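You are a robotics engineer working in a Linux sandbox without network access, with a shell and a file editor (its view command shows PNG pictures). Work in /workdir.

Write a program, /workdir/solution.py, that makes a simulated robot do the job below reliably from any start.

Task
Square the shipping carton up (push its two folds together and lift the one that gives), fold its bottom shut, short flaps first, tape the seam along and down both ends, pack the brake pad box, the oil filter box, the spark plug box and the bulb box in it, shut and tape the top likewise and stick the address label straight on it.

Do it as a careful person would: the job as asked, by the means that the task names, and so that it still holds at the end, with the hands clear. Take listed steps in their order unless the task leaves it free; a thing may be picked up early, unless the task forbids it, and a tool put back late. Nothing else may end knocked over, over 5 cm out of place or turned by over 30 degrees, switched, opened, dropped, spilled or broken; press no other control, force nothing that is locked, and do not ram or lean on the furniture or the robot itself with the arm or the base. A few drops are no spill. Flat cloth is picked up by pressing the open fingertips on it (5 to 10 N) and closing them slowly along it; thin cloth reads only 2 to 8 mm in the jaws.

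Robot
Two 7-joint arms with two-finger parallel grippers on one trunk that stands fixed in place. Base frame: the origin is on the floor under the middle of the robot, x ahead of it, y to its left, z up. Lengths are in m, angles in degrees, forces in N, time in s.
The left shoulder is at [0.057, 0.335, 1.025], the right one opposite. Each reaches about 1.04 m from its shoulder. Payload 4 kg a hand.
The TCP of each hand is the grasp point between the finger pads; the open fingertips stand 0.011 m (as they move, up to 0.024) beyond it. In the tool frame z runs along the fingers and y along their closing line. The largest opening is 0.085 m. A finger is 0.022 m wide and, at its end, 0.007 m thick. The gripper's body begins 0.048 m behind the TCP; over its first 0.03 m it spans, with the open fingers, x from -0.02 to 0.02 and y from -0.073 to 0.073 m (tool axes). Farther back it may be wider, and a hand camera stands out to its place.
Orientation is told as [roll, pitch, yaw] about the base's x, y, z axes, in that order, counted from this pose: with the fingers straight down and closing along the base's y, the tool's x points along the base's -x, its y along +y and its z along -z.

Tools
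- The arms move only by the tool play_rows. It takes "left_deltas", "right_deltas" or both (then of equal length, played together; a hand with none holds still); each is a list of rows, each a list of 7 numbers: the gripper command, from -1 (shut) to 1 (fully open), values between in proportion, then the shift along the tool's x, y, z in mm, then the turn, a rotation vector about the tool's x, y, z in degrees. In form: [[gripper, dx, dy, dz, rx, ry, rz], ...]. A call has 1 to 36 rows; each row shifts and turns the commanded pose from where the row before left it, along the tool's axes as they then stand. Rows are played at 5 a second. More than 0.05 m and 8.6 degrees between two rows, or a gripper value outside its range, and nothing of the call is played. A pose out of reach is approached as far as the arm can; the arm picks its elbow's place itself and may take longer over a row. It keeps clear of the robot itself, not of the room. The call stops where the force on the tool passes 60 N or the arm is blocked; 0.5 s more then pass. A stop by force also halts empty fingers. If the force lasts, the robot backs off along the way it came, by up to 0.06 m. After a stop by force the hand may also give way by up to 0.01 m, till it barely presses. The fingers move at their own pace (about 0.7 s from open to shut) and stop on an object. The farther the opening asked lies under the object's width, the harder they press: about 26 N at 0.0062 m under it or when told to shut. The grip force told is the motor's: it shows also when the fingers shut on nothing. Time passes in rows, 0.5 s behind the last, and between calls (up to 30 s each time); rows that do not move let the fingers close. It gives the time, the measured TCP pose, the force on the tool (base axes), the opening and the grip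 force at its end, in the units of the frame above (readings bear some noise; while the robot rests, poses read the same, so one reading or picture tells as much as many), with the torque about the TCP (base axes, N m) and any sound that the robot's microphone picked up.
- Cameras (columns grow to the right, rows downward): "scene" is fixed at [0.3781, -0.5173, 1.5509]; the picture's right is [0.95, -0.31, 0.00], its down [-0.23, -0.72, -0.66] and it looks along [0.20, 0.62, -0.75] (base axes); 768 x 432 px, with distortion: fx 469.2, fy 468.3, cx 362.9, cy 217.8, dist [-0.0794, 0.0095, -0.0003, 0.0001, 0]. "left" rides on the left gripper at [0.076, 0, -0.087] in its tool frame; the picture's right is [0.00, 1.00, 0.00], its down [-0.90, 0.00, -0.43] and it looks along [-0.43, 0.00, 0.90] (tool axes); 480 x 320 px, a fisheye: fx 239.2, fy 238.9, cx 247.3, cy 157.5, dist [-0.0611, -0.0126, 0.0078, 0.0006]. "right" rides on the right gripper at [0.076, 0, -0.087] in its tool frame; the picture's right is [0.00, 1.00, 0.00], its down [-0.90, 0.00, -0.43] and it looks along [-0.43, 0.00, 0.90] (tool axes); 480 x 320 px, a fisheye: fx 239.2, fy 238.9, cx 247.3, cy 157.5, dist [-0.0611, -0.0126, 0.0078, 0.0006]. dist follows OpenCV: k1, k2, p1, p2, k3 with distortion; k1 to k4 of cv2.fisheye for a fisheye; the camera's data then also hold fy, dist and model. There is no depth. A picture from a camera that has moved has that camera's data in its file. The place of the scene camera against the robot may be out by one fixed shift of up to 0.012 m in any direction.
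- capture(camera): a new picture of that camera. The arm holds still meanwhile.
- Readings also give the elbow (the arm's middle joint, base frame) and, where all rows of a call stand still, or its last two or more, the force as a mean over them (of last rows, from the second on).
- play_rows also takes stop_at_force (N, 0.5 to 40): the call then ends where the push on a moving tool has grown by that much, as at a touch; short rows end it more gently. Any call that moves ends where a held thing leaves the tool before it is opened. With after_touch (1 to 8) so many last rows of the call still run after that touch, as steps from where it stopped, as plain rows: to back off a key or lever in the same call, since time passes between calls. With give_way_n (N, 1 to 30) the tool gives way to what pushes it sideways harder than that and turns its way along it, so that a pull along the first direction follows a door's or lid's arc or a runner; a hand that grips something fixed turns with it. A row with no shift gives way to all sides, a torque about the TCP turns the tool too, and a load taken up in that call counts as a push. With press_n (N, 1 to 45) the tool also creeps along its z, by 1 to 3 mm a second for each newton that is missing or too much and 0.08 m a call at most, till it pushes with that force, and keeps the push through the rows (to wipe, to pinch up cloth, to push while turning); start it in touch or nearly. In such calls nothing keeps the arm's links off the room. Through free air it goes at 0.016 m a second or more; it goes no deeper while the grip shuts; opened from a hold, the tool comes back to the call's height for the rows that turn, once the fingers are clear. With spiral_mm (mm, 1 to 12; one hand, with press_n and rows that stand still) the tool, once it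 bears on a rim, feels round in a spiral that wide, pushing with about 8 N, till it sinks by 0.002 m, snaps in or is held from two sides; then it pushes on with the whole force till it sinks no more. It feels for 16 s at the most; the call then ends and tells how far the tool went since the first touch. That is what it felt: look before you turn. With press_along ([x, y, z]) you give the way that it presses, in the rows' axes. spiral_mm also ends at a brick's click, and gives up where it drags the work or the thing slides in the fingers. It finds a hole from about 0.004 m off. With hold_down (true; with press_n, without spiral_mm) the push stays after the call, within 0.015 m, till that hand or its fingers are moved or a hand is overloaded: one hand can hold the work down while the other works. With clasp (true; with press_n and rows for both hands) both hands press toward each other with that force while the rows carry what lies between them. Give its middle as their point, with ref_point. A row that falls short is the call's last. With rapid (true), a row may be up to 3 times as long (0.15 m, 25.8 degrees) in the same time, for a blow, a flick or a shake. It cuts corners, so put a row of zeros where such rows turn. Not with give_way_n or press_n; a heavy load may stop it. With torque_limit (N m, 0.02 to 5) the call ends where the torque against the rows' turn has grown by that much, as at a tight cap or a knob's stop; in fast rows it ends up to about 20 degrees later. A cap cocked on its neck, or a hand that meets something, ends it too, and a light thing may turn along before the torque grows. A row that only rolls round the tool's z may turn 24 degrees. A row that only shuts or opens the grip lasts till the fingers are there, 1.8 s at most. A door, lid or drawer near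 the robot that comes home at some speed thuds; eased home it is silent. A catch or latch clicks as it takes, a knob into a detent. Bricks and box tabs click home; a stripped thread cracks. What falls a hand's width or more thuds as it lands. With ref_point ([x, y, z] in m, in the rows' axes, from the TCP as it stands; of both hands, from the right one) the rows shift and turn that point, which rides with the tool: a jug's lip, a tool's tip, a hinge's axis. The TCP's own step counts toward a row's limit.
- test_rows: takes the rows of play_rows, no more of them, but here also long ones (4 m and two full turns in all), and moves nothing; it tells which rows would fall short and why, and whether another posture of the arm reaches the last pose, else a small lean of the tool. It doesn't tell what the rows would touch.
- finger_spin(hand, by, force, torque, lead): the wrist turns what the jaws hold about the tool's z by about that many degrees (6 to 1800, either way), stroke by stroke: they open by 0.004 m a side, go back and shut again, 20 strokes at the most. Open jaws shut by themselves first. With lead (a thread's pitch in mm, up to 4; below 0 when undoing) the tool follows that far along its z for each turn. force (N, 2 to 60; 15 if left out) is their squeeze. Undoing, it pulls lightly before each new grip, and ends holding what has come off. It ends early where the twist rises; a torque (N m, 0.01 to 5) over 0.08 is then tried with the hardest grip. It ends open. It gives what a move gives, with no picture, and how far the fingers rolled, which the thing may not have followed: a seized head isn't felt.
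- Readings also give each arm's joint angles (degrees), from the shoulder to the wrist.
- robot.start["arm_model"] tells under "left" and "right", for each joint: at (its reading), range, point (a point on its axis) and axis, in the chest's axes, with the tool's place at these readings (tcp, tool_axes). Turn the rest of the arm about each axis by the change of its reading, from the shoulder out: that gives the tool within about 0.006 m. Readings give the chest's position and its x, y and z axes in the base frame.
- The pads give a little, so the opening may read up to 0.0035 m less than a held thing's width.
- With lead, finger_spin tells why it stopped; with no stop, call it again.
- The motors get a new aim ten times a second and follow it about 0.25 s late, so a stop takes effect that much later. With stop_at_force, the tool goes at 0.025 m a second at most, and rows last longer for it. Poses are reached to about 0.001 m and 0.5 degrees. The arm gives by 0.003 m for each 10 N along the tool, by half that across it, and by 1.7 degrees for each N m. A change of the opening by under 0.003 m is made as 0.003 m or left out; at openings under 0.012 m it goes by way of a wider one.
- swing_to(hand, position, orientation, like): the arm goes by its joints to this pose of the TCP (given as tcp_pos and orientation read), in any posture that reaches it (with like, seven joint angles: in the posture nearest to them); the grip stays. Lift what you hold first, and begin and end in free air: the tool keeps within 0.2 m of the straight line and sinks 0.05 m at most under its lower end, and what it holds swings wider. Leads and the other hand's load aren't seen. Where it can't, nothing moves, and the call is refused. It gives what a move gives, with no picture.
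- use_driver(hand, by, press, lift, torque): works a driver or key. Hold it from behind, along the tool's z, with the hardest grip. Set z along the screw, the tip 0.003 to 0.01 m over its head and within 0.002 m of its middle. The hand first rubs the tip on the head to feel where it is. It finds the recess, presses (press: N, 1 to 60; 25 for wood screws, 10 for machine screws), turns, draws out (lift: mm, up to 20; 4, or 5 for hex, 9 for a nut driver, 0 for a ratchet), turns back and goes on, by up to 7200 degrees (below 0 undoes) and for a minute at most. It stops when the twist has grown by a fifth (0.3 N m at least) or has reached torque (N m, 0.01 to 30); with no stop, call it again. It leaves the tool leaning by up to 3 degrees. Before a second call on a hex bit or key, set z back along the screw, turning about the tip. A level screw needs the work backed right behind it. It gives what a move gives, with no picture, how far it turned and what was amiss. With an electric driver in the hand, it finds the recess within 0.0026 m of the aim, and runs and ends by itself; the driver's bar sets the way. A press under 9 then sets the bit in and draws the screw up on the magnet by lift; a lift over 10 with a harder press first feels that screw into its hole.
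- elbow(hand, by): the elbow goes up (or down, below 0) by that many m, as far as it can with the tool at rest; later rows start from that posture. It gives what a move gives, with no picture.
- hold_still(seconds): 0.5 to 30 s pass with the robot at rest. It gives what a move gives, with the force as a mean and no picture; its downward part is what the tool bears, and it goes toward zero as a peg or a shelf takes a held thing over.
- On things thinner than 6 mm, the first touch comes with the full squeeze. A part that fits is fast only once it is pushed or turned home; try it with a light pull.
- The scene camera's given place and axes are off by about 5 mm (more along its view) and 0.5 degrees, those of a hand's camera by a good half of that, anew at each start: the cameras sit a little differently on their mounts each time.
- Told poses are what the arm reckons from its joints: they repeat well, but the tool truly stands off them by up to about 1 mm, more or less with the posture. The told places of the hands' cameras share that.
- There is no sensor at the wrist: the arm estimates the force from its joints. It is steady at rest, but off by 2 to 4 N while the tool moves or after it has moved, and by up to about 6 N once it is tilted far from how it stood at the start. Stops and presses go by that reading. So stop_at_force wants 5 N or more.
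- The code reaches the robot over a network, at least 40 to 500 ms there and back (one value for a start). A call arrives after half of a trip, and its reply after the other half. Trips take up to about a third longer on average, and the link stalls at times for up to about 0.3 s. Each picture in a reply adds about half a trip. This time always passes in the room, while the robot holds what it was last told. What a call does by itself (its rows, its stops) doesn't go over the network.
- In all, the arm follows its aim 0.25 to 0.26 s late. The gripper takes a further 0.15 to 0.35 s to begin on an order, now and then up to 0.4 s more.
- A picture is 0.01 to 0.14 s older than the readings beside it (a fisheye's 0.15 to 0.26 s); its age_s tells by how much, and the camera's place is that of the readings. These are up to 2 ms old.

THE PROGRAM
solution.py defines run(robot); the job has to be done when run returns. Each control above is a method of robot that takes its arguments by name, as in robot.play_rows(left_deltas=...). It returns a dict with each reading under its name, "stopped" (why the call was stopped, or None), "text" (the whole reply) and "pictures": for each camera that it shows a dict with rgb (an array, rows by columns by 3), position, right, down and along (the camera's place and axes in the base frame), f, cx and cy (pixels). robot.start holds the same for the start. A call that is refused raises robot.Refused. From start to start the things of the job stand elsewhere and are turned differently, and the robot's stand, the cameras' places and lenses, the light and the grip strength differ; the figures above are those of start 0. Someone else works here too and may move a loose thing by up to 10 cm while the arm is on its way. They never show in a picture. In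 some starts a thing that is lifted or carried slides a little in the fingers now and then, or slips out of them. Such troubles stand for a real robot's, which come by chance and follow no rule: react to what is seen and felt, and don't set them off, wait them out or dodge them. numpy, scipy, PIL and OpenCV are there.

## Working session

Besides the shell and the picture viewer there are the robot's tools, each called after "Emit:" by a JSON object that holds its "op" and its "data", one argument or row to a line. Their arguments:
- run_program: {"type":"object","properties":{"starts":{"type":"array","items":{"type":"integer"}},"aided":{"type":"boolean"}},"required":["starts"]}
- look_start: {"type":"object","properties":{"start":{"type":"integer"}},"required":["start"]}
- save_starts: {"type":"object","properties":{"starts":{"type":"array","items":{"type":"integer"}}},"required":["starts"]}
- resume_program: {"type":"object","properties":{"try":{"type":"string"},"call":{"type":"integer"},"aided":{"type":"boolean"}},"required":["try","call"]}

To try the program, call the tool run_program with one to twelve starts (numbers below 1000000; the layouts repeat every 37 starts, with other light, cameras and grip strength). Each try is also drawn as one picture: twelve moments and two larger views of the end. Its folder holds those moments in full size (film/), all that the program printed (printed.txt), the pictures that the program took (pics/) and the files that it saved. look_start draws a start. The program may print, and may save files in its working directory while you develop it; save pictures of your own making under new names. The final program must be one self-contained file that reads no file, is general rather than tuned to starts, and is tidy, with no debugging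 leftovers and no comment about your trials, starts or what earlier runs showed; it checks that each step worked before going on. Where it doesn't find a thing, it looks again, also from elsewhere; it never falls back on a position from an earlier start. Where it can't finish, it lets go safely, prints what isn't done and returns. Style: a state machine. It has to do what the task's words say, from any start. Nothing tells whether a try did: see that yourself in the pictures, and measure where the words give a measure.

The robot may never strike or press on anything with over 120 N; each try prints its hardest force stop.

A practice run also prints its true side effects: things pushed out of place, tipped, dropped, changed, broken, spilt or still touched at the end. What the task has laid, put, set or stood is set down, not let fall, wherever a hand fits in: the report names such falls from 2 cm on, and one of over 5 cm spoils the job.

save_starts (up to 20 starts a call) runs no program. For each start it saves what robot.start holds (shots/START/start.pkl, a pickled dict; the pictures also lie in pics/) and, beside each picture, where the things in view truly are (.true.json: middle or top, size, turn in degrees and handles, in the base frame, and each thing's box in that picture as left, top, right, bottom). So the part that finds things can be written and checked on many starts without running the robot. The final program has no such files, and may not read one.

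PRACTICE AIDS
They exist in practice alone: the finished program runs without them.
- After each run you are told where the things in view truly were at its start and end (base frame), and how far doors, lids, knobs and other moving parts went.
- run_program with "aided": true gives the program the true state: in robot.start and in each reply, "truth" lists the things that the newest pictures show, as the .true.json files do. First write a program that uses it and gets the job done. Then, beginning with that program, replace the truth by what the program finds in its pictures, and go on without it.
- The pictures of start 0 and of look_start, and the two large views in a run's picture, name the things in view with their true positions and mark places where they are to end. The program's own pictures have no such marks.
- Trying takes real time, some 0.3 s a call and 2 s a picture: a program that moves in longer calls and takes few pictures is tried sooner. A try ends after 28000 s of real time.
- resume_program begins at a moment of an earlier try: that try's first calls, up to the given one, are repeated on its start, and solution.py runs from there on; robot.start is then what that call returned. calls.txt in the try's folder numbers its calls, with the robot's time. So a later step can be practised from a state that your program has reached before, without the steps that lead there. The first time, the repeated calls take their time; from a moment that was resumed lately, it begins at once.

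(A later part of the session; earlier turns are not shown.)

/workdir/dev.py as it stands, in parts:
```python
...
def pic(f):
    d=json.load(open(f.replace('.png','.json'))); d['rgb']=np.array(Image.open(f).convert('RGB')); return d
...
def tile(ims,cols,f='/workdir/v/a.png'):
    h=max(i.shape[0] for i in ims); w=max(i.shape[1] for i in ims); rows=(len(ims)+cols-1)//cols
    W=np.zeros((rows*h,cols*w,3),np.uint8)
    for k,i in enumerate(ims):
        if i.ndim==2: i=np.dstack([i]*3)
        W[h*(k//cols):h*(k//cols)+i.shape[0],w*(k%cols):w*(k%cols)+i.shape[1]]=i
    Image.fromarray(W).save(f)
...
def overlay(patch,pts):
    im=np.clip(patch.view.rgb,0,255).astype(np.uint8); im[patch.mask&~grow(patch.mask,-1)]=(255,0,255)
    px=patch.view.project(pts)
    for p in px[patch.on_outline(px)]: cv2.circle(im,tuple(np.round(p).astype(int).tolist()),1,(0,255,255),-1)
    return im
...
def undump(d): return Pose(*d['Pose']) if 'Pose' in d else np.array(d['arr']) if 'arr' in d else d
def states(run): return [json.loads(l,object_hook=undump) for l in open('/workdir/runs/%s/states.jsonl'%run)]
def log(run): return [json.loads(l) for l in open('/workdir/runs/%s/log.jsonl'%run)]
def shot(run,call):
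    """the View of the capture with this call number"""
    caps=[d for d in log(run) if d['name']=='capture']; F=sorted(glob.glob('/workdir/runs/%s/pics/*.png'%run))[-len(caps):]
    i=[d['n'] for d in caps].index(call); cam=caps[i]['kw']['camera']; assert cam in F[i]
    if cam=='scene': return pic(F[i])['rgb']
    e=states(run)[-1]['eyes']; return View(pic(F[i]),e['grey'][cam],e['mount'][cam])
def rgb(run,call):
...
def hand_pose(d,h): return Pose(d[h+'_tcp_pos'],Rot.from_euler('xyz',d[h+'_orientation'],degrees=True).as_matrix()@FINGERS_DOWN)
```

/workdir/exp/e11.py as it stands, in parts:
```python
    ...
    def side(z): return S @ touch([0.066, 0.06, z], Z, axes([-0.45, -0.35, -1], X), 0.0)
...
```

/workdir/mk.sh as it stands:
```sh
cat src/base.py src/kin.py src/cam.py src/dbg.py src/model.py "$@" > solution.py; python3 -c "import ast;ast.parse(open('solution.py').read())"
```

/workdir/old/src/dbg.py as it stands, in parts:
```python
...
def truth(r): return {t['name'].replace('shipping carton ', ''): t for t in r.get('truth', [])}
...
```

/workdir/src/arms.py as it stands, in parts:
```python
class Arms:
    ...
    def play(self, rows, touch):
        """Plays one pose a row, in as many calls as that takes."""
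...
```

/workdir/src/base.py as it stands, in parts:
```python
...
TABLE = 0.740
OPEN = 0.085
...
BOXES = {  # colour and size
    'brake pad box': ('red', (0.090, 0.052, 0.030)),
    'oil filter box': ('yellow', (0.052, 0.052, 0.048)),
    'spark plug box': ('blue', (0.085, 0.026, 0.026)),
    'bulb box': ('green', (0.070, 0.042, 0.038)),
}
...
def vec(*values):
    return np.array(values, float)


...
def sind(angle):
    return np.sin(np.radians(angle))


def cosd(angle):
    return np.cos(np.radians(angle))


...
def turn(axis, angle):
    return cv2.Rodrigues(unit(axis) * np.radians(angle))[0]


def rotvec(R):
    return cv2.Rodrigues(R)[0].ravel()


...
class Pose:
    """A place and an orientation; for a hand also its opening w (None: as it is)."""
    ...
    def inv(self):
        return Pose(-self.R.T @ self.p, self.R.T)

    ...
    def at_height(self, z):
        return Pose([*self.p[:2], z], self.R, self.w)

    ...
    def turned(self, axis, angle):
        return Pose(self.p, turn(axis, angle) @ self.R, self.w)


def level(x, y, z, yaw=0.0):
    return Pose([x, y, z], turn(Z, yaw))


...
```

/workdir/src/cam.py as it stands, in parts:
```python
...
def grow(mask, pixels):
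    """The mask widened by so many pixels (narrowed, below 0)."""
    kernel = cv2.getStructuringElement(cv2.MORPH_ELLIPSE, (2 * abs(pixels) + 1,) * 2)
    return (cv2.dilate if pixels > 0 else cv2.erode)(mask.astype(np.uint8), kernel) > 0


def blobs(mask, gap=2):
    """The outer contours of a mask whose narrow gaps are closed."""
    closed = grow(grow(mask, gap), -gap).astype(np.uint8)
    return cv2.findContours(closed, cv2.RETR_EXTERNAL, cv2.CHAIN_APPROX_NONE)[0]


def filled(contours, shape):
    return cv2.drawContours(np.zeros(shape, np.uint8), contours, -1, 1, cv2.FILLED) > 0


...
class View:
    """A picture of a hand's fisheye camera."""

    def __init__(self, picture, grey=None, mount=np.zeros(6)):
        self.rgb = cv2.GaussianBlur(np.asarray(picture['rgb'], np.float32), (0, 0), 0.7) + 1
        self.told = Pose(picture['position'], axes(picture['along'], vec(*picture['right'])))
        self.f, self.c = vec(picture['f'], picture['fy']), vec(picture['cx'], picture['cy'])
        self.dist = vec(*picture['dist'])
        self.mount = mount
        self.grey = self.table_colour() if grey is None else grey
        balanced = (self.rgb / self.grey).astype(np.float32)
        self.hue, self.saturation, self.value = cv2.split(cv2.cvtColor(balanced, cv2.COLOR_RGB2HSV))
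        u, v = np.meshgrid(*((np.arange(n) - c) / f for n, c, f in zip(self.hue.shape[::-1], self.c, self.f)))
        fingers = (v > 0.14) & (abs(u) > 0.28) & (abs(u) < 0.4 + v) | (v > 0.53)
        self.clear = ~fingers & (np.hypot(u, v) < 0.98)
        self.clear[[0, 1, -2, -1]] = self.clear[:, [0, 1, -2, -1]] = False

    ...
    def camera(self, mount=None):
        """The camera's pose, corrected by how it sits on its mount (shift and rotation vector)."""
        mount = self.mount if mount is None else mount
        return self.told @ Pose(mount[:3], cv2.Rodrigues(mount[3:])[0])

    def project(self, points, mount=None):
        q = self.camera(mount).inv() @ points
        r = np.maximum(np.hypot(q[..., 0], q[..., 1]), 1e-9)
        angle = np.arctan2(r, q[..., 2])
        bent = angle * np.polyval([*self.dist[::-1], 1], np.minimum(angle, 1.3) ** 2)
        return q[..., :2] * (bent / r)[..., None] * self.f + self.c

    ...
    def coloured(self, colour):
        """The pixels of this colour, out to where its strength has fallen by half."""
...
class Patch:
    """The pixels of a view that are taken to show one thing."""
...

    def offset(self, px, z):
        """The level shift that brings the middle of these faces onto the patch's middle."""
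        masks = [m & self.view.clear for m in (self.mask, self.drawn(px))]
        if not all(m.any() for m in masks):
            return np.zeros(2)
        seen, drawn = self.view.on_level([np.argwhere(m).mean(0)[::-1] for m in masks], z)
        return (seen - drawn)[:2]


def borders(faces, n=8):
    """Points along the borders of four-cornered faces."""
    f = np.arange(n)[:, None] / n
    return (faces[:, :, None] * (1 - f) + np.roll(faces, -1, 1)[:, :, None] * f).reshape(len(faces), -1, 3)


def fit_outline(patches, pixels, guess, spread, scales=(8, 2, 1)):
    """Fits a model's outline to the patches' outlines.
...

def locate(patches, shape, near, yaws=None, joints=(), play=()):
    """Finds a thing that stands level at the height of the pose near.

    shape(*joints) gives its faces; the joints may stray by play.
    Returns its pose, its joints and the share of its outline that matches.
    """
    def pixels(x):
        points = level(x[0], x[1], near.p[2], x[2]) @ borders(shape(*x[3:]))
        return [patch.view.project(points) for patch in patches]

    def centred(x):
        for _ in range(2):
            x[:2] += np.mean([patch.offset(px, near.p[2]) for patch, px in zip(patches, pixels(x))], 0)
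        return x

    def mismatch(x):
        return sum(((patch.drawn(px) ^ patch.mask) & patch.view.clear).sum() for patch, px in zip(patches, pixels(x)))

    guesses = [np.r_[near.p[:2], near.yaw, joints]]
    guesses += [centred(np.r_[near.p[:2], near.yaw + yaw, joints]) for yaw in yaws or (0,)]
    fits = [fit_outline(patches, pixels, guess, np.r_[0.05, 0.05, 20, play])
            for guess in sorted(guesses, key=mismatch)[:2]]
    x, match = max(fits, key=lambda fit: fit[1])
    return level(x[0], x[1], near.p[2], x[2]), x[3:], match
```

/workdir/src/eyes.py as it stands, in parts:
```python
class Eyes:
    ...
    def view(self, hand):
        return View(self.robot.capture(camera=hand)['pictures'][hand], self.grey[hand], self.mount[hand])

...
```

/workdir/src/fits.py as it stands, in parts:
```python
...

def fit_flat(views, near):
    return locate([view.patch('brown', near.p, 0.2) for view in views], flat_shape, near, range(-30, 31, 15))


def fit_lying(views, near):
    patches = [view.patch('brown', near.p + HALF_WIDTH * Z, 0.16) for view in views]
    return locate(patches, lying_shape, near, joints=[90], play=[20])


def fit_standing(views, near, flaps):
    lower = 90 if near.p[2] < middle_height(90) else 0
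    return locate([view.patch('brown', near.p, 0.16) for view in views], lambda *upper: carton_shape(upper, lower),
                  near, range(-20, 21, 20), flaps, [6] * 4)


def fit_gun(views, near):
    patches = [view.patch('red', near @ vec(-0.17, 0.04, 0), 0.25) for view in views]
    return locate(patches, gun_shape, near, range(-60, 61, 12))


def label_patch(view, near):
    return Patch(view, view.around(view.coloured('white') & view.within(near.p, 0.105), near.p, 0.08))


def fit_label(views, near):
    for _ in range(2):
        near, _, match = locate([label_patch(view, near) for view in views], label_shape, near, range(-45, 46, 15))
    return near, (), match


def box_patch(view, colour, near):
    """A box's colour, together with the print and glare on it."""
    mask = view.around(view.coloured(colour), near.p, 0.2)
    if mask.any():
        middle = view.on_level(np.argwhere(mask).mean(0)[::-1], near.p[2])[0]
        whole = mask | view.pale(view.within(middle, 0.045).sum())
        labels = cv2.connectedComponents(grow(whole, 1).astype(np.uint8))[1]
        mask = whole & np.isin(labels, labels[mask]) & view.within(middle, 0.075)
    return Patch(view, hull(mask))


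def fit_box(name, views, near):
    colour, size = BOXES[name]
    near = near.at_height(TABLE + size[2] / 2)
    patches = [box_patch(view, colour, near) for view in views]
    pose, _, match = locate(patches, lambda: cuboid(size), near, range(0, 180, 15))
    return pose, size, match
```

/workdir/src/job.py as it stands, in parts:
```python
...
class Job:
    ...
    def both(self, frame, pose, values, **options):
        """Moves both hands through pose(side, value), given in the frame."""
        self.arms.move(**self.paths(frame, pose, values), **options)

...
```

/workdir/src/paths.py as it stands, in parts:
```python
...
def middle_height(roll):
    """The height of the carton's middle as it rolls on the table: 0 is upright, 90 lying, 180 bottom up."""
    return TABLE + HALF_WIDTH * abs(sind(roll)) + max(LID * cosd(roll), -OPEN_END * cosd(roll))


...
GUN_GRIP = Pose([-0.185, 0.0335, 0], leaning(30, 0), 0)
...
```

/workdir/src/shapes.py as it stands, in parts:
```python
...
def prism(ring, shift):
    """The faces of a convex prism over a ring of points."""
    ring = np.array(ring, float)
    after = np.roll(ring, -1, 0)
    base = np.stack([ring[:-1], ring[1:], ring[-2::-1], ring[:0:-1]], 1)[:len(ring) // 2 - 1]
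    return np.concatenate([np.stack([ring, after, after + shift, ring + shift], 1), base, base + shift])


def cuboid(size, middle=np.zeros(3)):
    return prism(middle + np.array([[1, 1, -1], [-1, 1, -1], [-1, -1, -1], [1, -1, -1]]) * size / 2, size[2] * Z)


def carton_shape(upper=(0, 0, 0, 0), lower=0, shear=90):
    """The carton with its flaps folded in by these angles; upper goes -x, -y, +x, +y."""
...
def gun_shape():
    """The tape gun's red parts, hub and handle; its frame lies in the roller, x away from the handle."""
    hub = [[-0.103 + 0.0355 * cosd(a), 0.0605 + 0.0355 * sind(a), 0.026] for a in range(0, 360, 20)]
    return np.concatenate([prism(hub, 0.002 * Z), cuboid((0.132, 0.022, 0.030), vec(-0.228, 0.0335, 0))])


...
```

View /workdir/v/a.png

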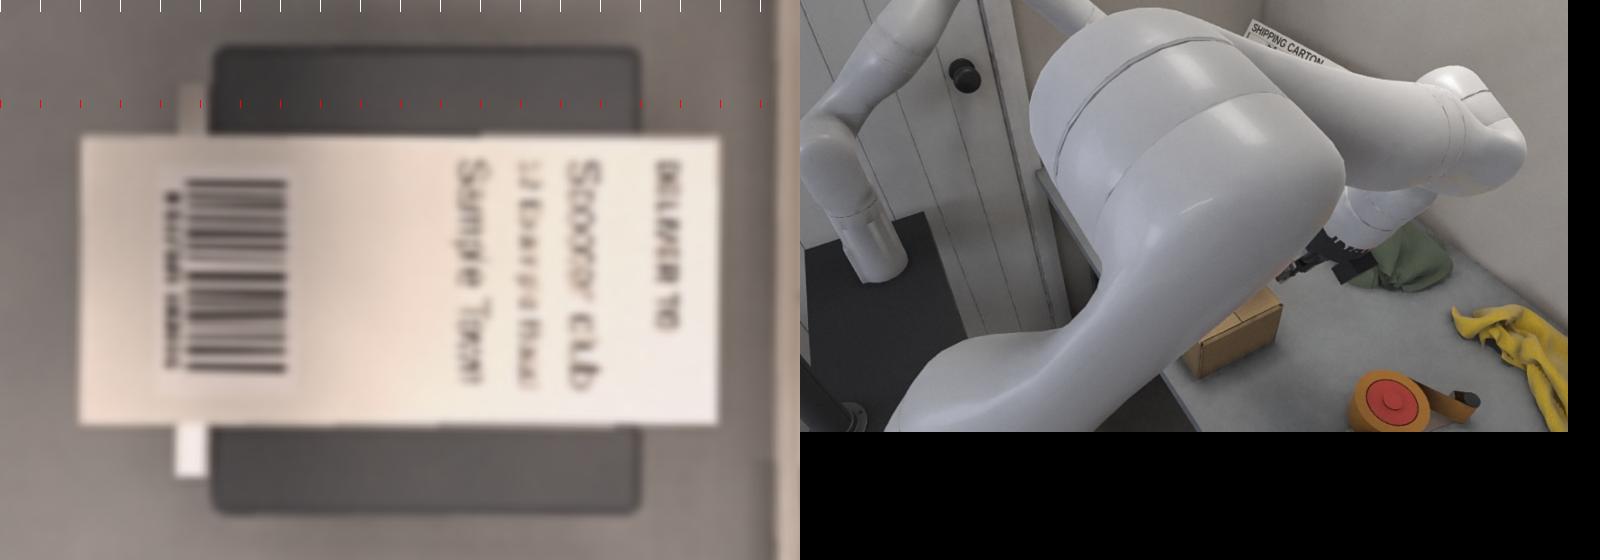

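```bash
cd /workdir && python3 - <<'E'
s=open('src/cam.py').read()
s=s.replace('''    """A picture of a hand's fisheye camera."""

    def __init__(self, picture, grey=None, mount=np.zeros(6)):''','''    """A picture of a hand's fisheye camera, taken at the opening w."""

    def __init__(self, picture, grey=None, mount=np.zeros(6), w=OPEN):''')
s=s.replace("""        fingers = (v > 0.14) & (abs(u) > 0.28) & (abs(u) < 0.4 + v) | (v > 0.53)
""","""        aside = abs(u) + 0.02 - 3.53 * w
        fingers = (v > 0.07 + 0.82 * w) & (aside > 0) & (aside < 0.12 + v + 2 * (OPEN - w) * v) | (v > 0.53)
""")
s=s.replace('''    def offset(self, px, z):''','''    def overlap(self, px):
        """How much of the patch and of these faces is common to both."""
        drawn = self.drawn(px)
        return (drawn & self.mask & self.view.clear).sum() / max(1, ((drawn | self.mask) & self.view.clear).sum())

    def astray(self, faces, play):
        """The share of the patch that lies more than play off these faces; 1 if they should show and do not."""
        drawn, seen = self.drawn(self.view.project(borders(faces))), self.mask & self.view.clear
        if seen.sum() < 0.3 * (drawn & self.view.clear).sum() - 150:
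            return 1.0
        distance = np.linalg.norm(faces - self.view.told.p, axis=-1).min()
        return (seen & ~grow(drawn, int(play * self.view.f[0] / distance) + 1)).sum() / (seen.sum() + 300)

    def offset(self, px, z):''')
a=s.index("    def mismatch(x):"); b=s.index("    return level(x[0], x[1], near.p[2], x[2]), x[3:], match")
s=s[:a]+'''    def overlap(x):
        return np.mean([patch.overlap(px) for patch, px in zip(patches, pixels(x))])

    guesses = [np.r_[near.p[:2], near.yaw, angles] for angles in joints]
    guesses += [centred(np.r_[near.p[:2], near.yaw + yaw, angles]) for yaw in yaws for angles in joints]
    fits = [fit_outline(patches, pixels, guess, np.r_[0.05, 0.05, 20, play])
            for guess in sorted(guesses, key=overlap, reverse=True)[:3]]
    x, match = max(((x, share * overlap(x)) for x, share in fits), key=lambda fit: fit[1])
'''+s[b:]
s=s.replace("def locate(patches, shape, near, yaws=None, joints=(), play=()):","def locate(patches, shape, near, yaws, joints=((),), play=()):")
s=s.replace('''    shape(*joints) gives its faces; the joints may stray by play.
    Returns its pose, its joints and the share of its outline that matches.''','''    shape(*angles) gives its faces; joints lists the likely angles, from which they may stray by play.
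    Returns its pose, its angles and how well it matches, from 0 to 1.''')
open('src/cam.py','w').write(s)

s=open('src/fits.py').read()
a=s.index("def fit_flat"); b=s.index("def label_patch")
s=s[:a]+'''def fit_flat(views, near):
    return locate([view.patch('brown', near.p, 0.2) for view in views], flat_shape, near, range(-30, 31, 15))


def fit_lying(views, near):
    patches = [view.patch('brown', near.p + 0.05 * Z, 0.18) for view in views]
    return locate(patches, lying_shape, near, (-15, 0, 15), [[2], [25], [50], [70], [90]], [10])


def fit_standing(views, near):
    """Also gives the angles of the upper flaps."""
    lower = 90 if near.p[2] < middle_height(90) else 0
    flaps = [(0, 0, 0, 0), (0, 45, 0, 45), (0, 90, 50, 90), (50, 90, 0, 90), (50, 90, 50, 90), (90, 90, 90, 90)]
    return locate([view.patch('brown', near.p, 0.16) for view in views], lambda *upper: carton_shape(upper, lower),
                  near, (-20, 0, 20), flaps, [6] * 4)


def gun_patch(view, near):
    return view.patch('red', near @ vec(-0.17, 0.04, 0), 0.22)


def fit_gun(views, near):
    return locate([gun_patch(view, near) for view in views], gun_shape, near, range(-60, 61, 12))


def fit_gun_grip(view, hand):
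    """The hand's pose on the gun, which may have drooped or slid between the pads, and how well it matches."""
    def grip(x):
        return GUN_GRIP.turned(Y, -x[2]) + vec(x[0], 0, x[1])

    def pixels(x):
        return [view.project(hand @ grip(x).inv() @ borders(gun_shape()))]

    patch = Patch(view, filled([blob for blob in blobs(view.coloured('red')) if cv2.contourArea(blob) > 1500],
                               view.hue.shape))
    guesses = [vec(x, z, droop) for x in (-0.03, -0.015, 0) for z in (0, 0.012) for droop in (-12, -6, 0, 6, 12)]
    guess = max(guesses, key=lambda x: patch.overlap(pixels(x)[0]))
    x, share = fit_outline([patch], pixels, guess, vec(0.02, 0.02, 10), (8, 3))
    return grip(x), patch.overlap(pixels(x)[0])


'''+s[b:]
a=s.index("def fit_box")
s=s[:a]+'''def fit_box(name, views, near):
    """Also gives the box's size as it lies, for it may have tipped onto its side."""
    colour, (length, width, height) = BOXES[name]
    patches = [box_patch(view, colour, near) for view in views]
    fits = []
    for size, likelihood in (((length, width, height), 1), ((length, height, width), 0.93)):
        pose, _, match = locate(patches, lambda: cuboid(size), near.at_height(TABLE + size[2] / 2), range(0, 180, 15))
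        fits.append((pose, size, match * likelihood))
    return max(fits, key=lambda fit: fit[2])


'''
open('src/fits.py','w').write(s)
s=open('dev.py').read()
s=s.replace("return View(pic(F[i]),e['grey'][cam],e['mount'][cam])","last=[d for d in log(run) if d['n']<call and 'left_tcp_pos' in d][-1]; v=View(pic(F[i]),e['grey'][cam],e['mount'][cam],last[cam+'_gripper_width']); v.hand=hand_pose(last,cam); v.truth={t['name']:t for t in caps[i].get('truth',[])}; return v")
s=s.replace("def log(run):","import functools\n@functools.lru_cache(4)\ndef log(run):").replace("def states(run):","import functools\n@functools.lru_cache(4)\ndef states(run):")
open('dev.py','w').write(s)
E
cat > t.py <<'E'
from dev import *
ims=[]
for run in ('045_start5','045_start32','045_start19','045_start17','048_start5'):
  for d in log(run):
    if d['name']=='capture' and 'in_hand' in d['tag']:
        v=shot(run,d['n']); t0=time.time(); g,m=fit_gun_grip(v,v.hand); t0=time.time()-t0; t=v.truth['red tape gun']
        I=(v.hand@g.inv()).inv(); c,h=I@t['centre'],I@t['handles'][0]
        print(run,d['n'],round(m,2),(1000*(g.p-GUN_GRIP.p)).round(1),np.degrees(rotvec(g.R@GUN_GRIP.R.T))[1].round(1),'resid',(1000*np.r_[c,h]).round(1),'droop %.1f'%np.degrees(np.arctan2(h[2]-c[2],c[0]-h[0])),round(t0,1))
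        ims.append(overlay(Patch(v,v.coloured('red')),v.hand@g.inv()@borders(gun_shape())))
tile(ims,3)
E
python3 t.py
```

```text
045_start5 73 0.95 [0.4 0.  7.1] 3.1 resid [-138.6   50.9    5.9 -232.9   33.9   11.3] droop 3.3 0.1
045_start32 82 0.97 [0.5 0.  4.2] 1.1 resid [-139.    50.9    1.6 -232.3   33.2    7.3] droop 3.5 0.1
045_start19 85 0.96 [-0.8  0.   5.8] 1.3 resid [-138.4   50.2    2.4 -231.8   33.4    8.1] droop 3.5 0.1
045_start17 72 0.94 [-3.8  0.   2.8] -7.8 resid [-139.2   50.7    3.5 -233.1   33.5    7.1] droop 2.2 0.1
048_start5 76 0.94 [0.4 0.  8.9] 3.7 resid [-139.3   51.2    6.8 -232.6   34.3   13.5] droop 4.1 0.1
048_start5 244 0.9 [-5.   0.  10.5] -2.3 resid [-140.8   51.1    7.9 -234.7   33.9   16. ] droop 4.9 0.1
```

View /workdir/v/a.png

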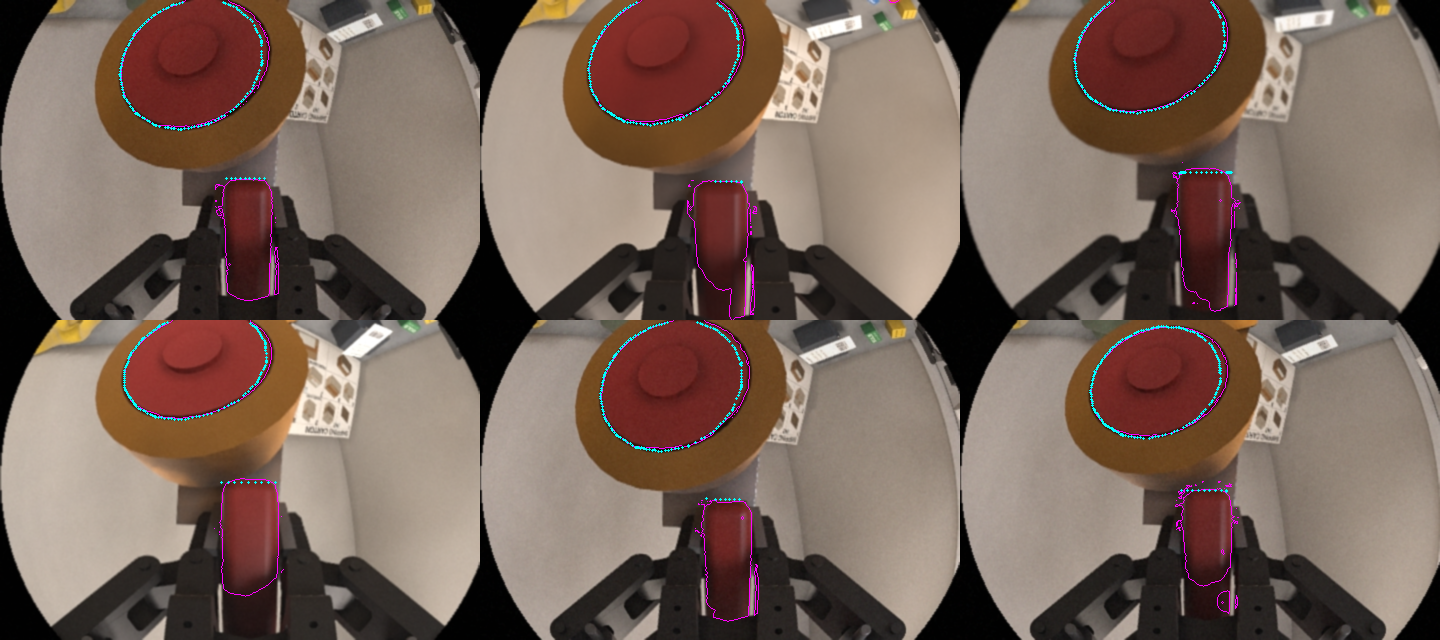

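```bash
cd /workdir && cat > t.py <<'E'
from dev import *
D=[]
def pat(view):
    red=view.coloured('red'); ch=view.saturation*view.value
    red&=ch>0.55*np.median(ch[red])
    return Patch(view, filled([b for b in blobs(grow(grow(red,-2),2)) if cv2.contourArea(b) > 1500], red.shape))
def shape(g):
    hub = [[g[0] + g[3] * cosd(a), g[1] + g[3] * sind(a), g[2]-0.002] for a in range(0, 360, 20)]
    return np.concatenate([prism(hub, 0.002 * Z), cuboid((0.132, 0.022, 0.030), vec(g[4], 0.0335, 0))])
for run in ('045_start5','045_start32','045_start19','045_start17','048_start5'):
  for d in log(run):
    if d['name']=='capture' and 'in_hand' in d['tag']:
        v=shot(run,d['n']); t=v.truth['red tape gun']; N=v.hand@GUN_GRIP.inv(); c,h=N.inv()@t['centre'],N.inv()@t['handles'][0]
        R=turn(Y,np.degrees(np.arctan2(h[2]-c[2],c[0]-h[0]))); G=N@Pose((c+h)/2-R@vec(-0.2330-0.1395,0.0335+0.0505,0)/2,R)
        D.append((pat(v),G))
g0=vec(-0.103,0.0605,0.028,0.0355,-0.228)
g,m=fit_outline([p for p,G in D],lambda g:[p.view.project(G@borders(shape(g))) for p,G in D],g0,np.full(5,0.01),(8,4)); print(g,m)
for p,G in D:
    v=p.view
    for sz in (0.0005,0.002,0.01):
        def grip(x): return GUN_GRIP.turned(Y, -x[2]).turned(Z,x[3]) + vec(x[0], 0, x[1])
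        x,m=fit_outline([p],lambda x:[v.project(v.hand@grip(x).inv()@borders(shape(g)))],vec(0,0,0,0),vec(0.02,sz,10,0.5),(20,8,3))
        E=G.inv()@v.hand@grip(x).inv(); print((1000*E.p).round(1),np.degrees(rotvec(E.R))[1].round(1),round(m,2),end=' | ')
    print()
E
python3 t.py
```

```text
[-0.1046  0.0586  0.0276  0.0357 -0.2287] 0.7071362372567191
[ 0.  -0.5 -1.8] 0.4 1.0 | [-0.2 -0.6 -2.1] 0.6 0.99 | [-0.2 -0.5 -2.1] 0.6 0.99 | 
[0.2 1.9 1.6] 0.5 1.0 | [-0.4  1.7  0.2] 1.4 1.0 | [-0.5  1.6 -0.1] 1.5 1.0 | 
[-0.3  3.  -0.7] 0.9 0.96 | [-0.9  3.  -2. ] 1.7 0.95 | [-0.9  2.9 -2.2] 1.8 0.95 | 
[-0.3  1.  -1.5] 0.8 0.98 | [-1.3  0.7 -3.2] 1.9 0.98 | [-1.3  0.8 -3.3] 2.0 0.98 | 
[-0.3 -1.6 -0.9] 0.0 0.97 | [-0.4 -1.6 -1.2] 0.2 0.97 | [-0.3 -1.5 -1.1] 0.2 0.97 | 
[-0.5 -1.6 -1.7] 0.6 0.98 | [-0.8 -1.7 -2.3] 1.0 0.98 | [-0.8 -1.7 -2.3] 1.1 0.98 | 
```

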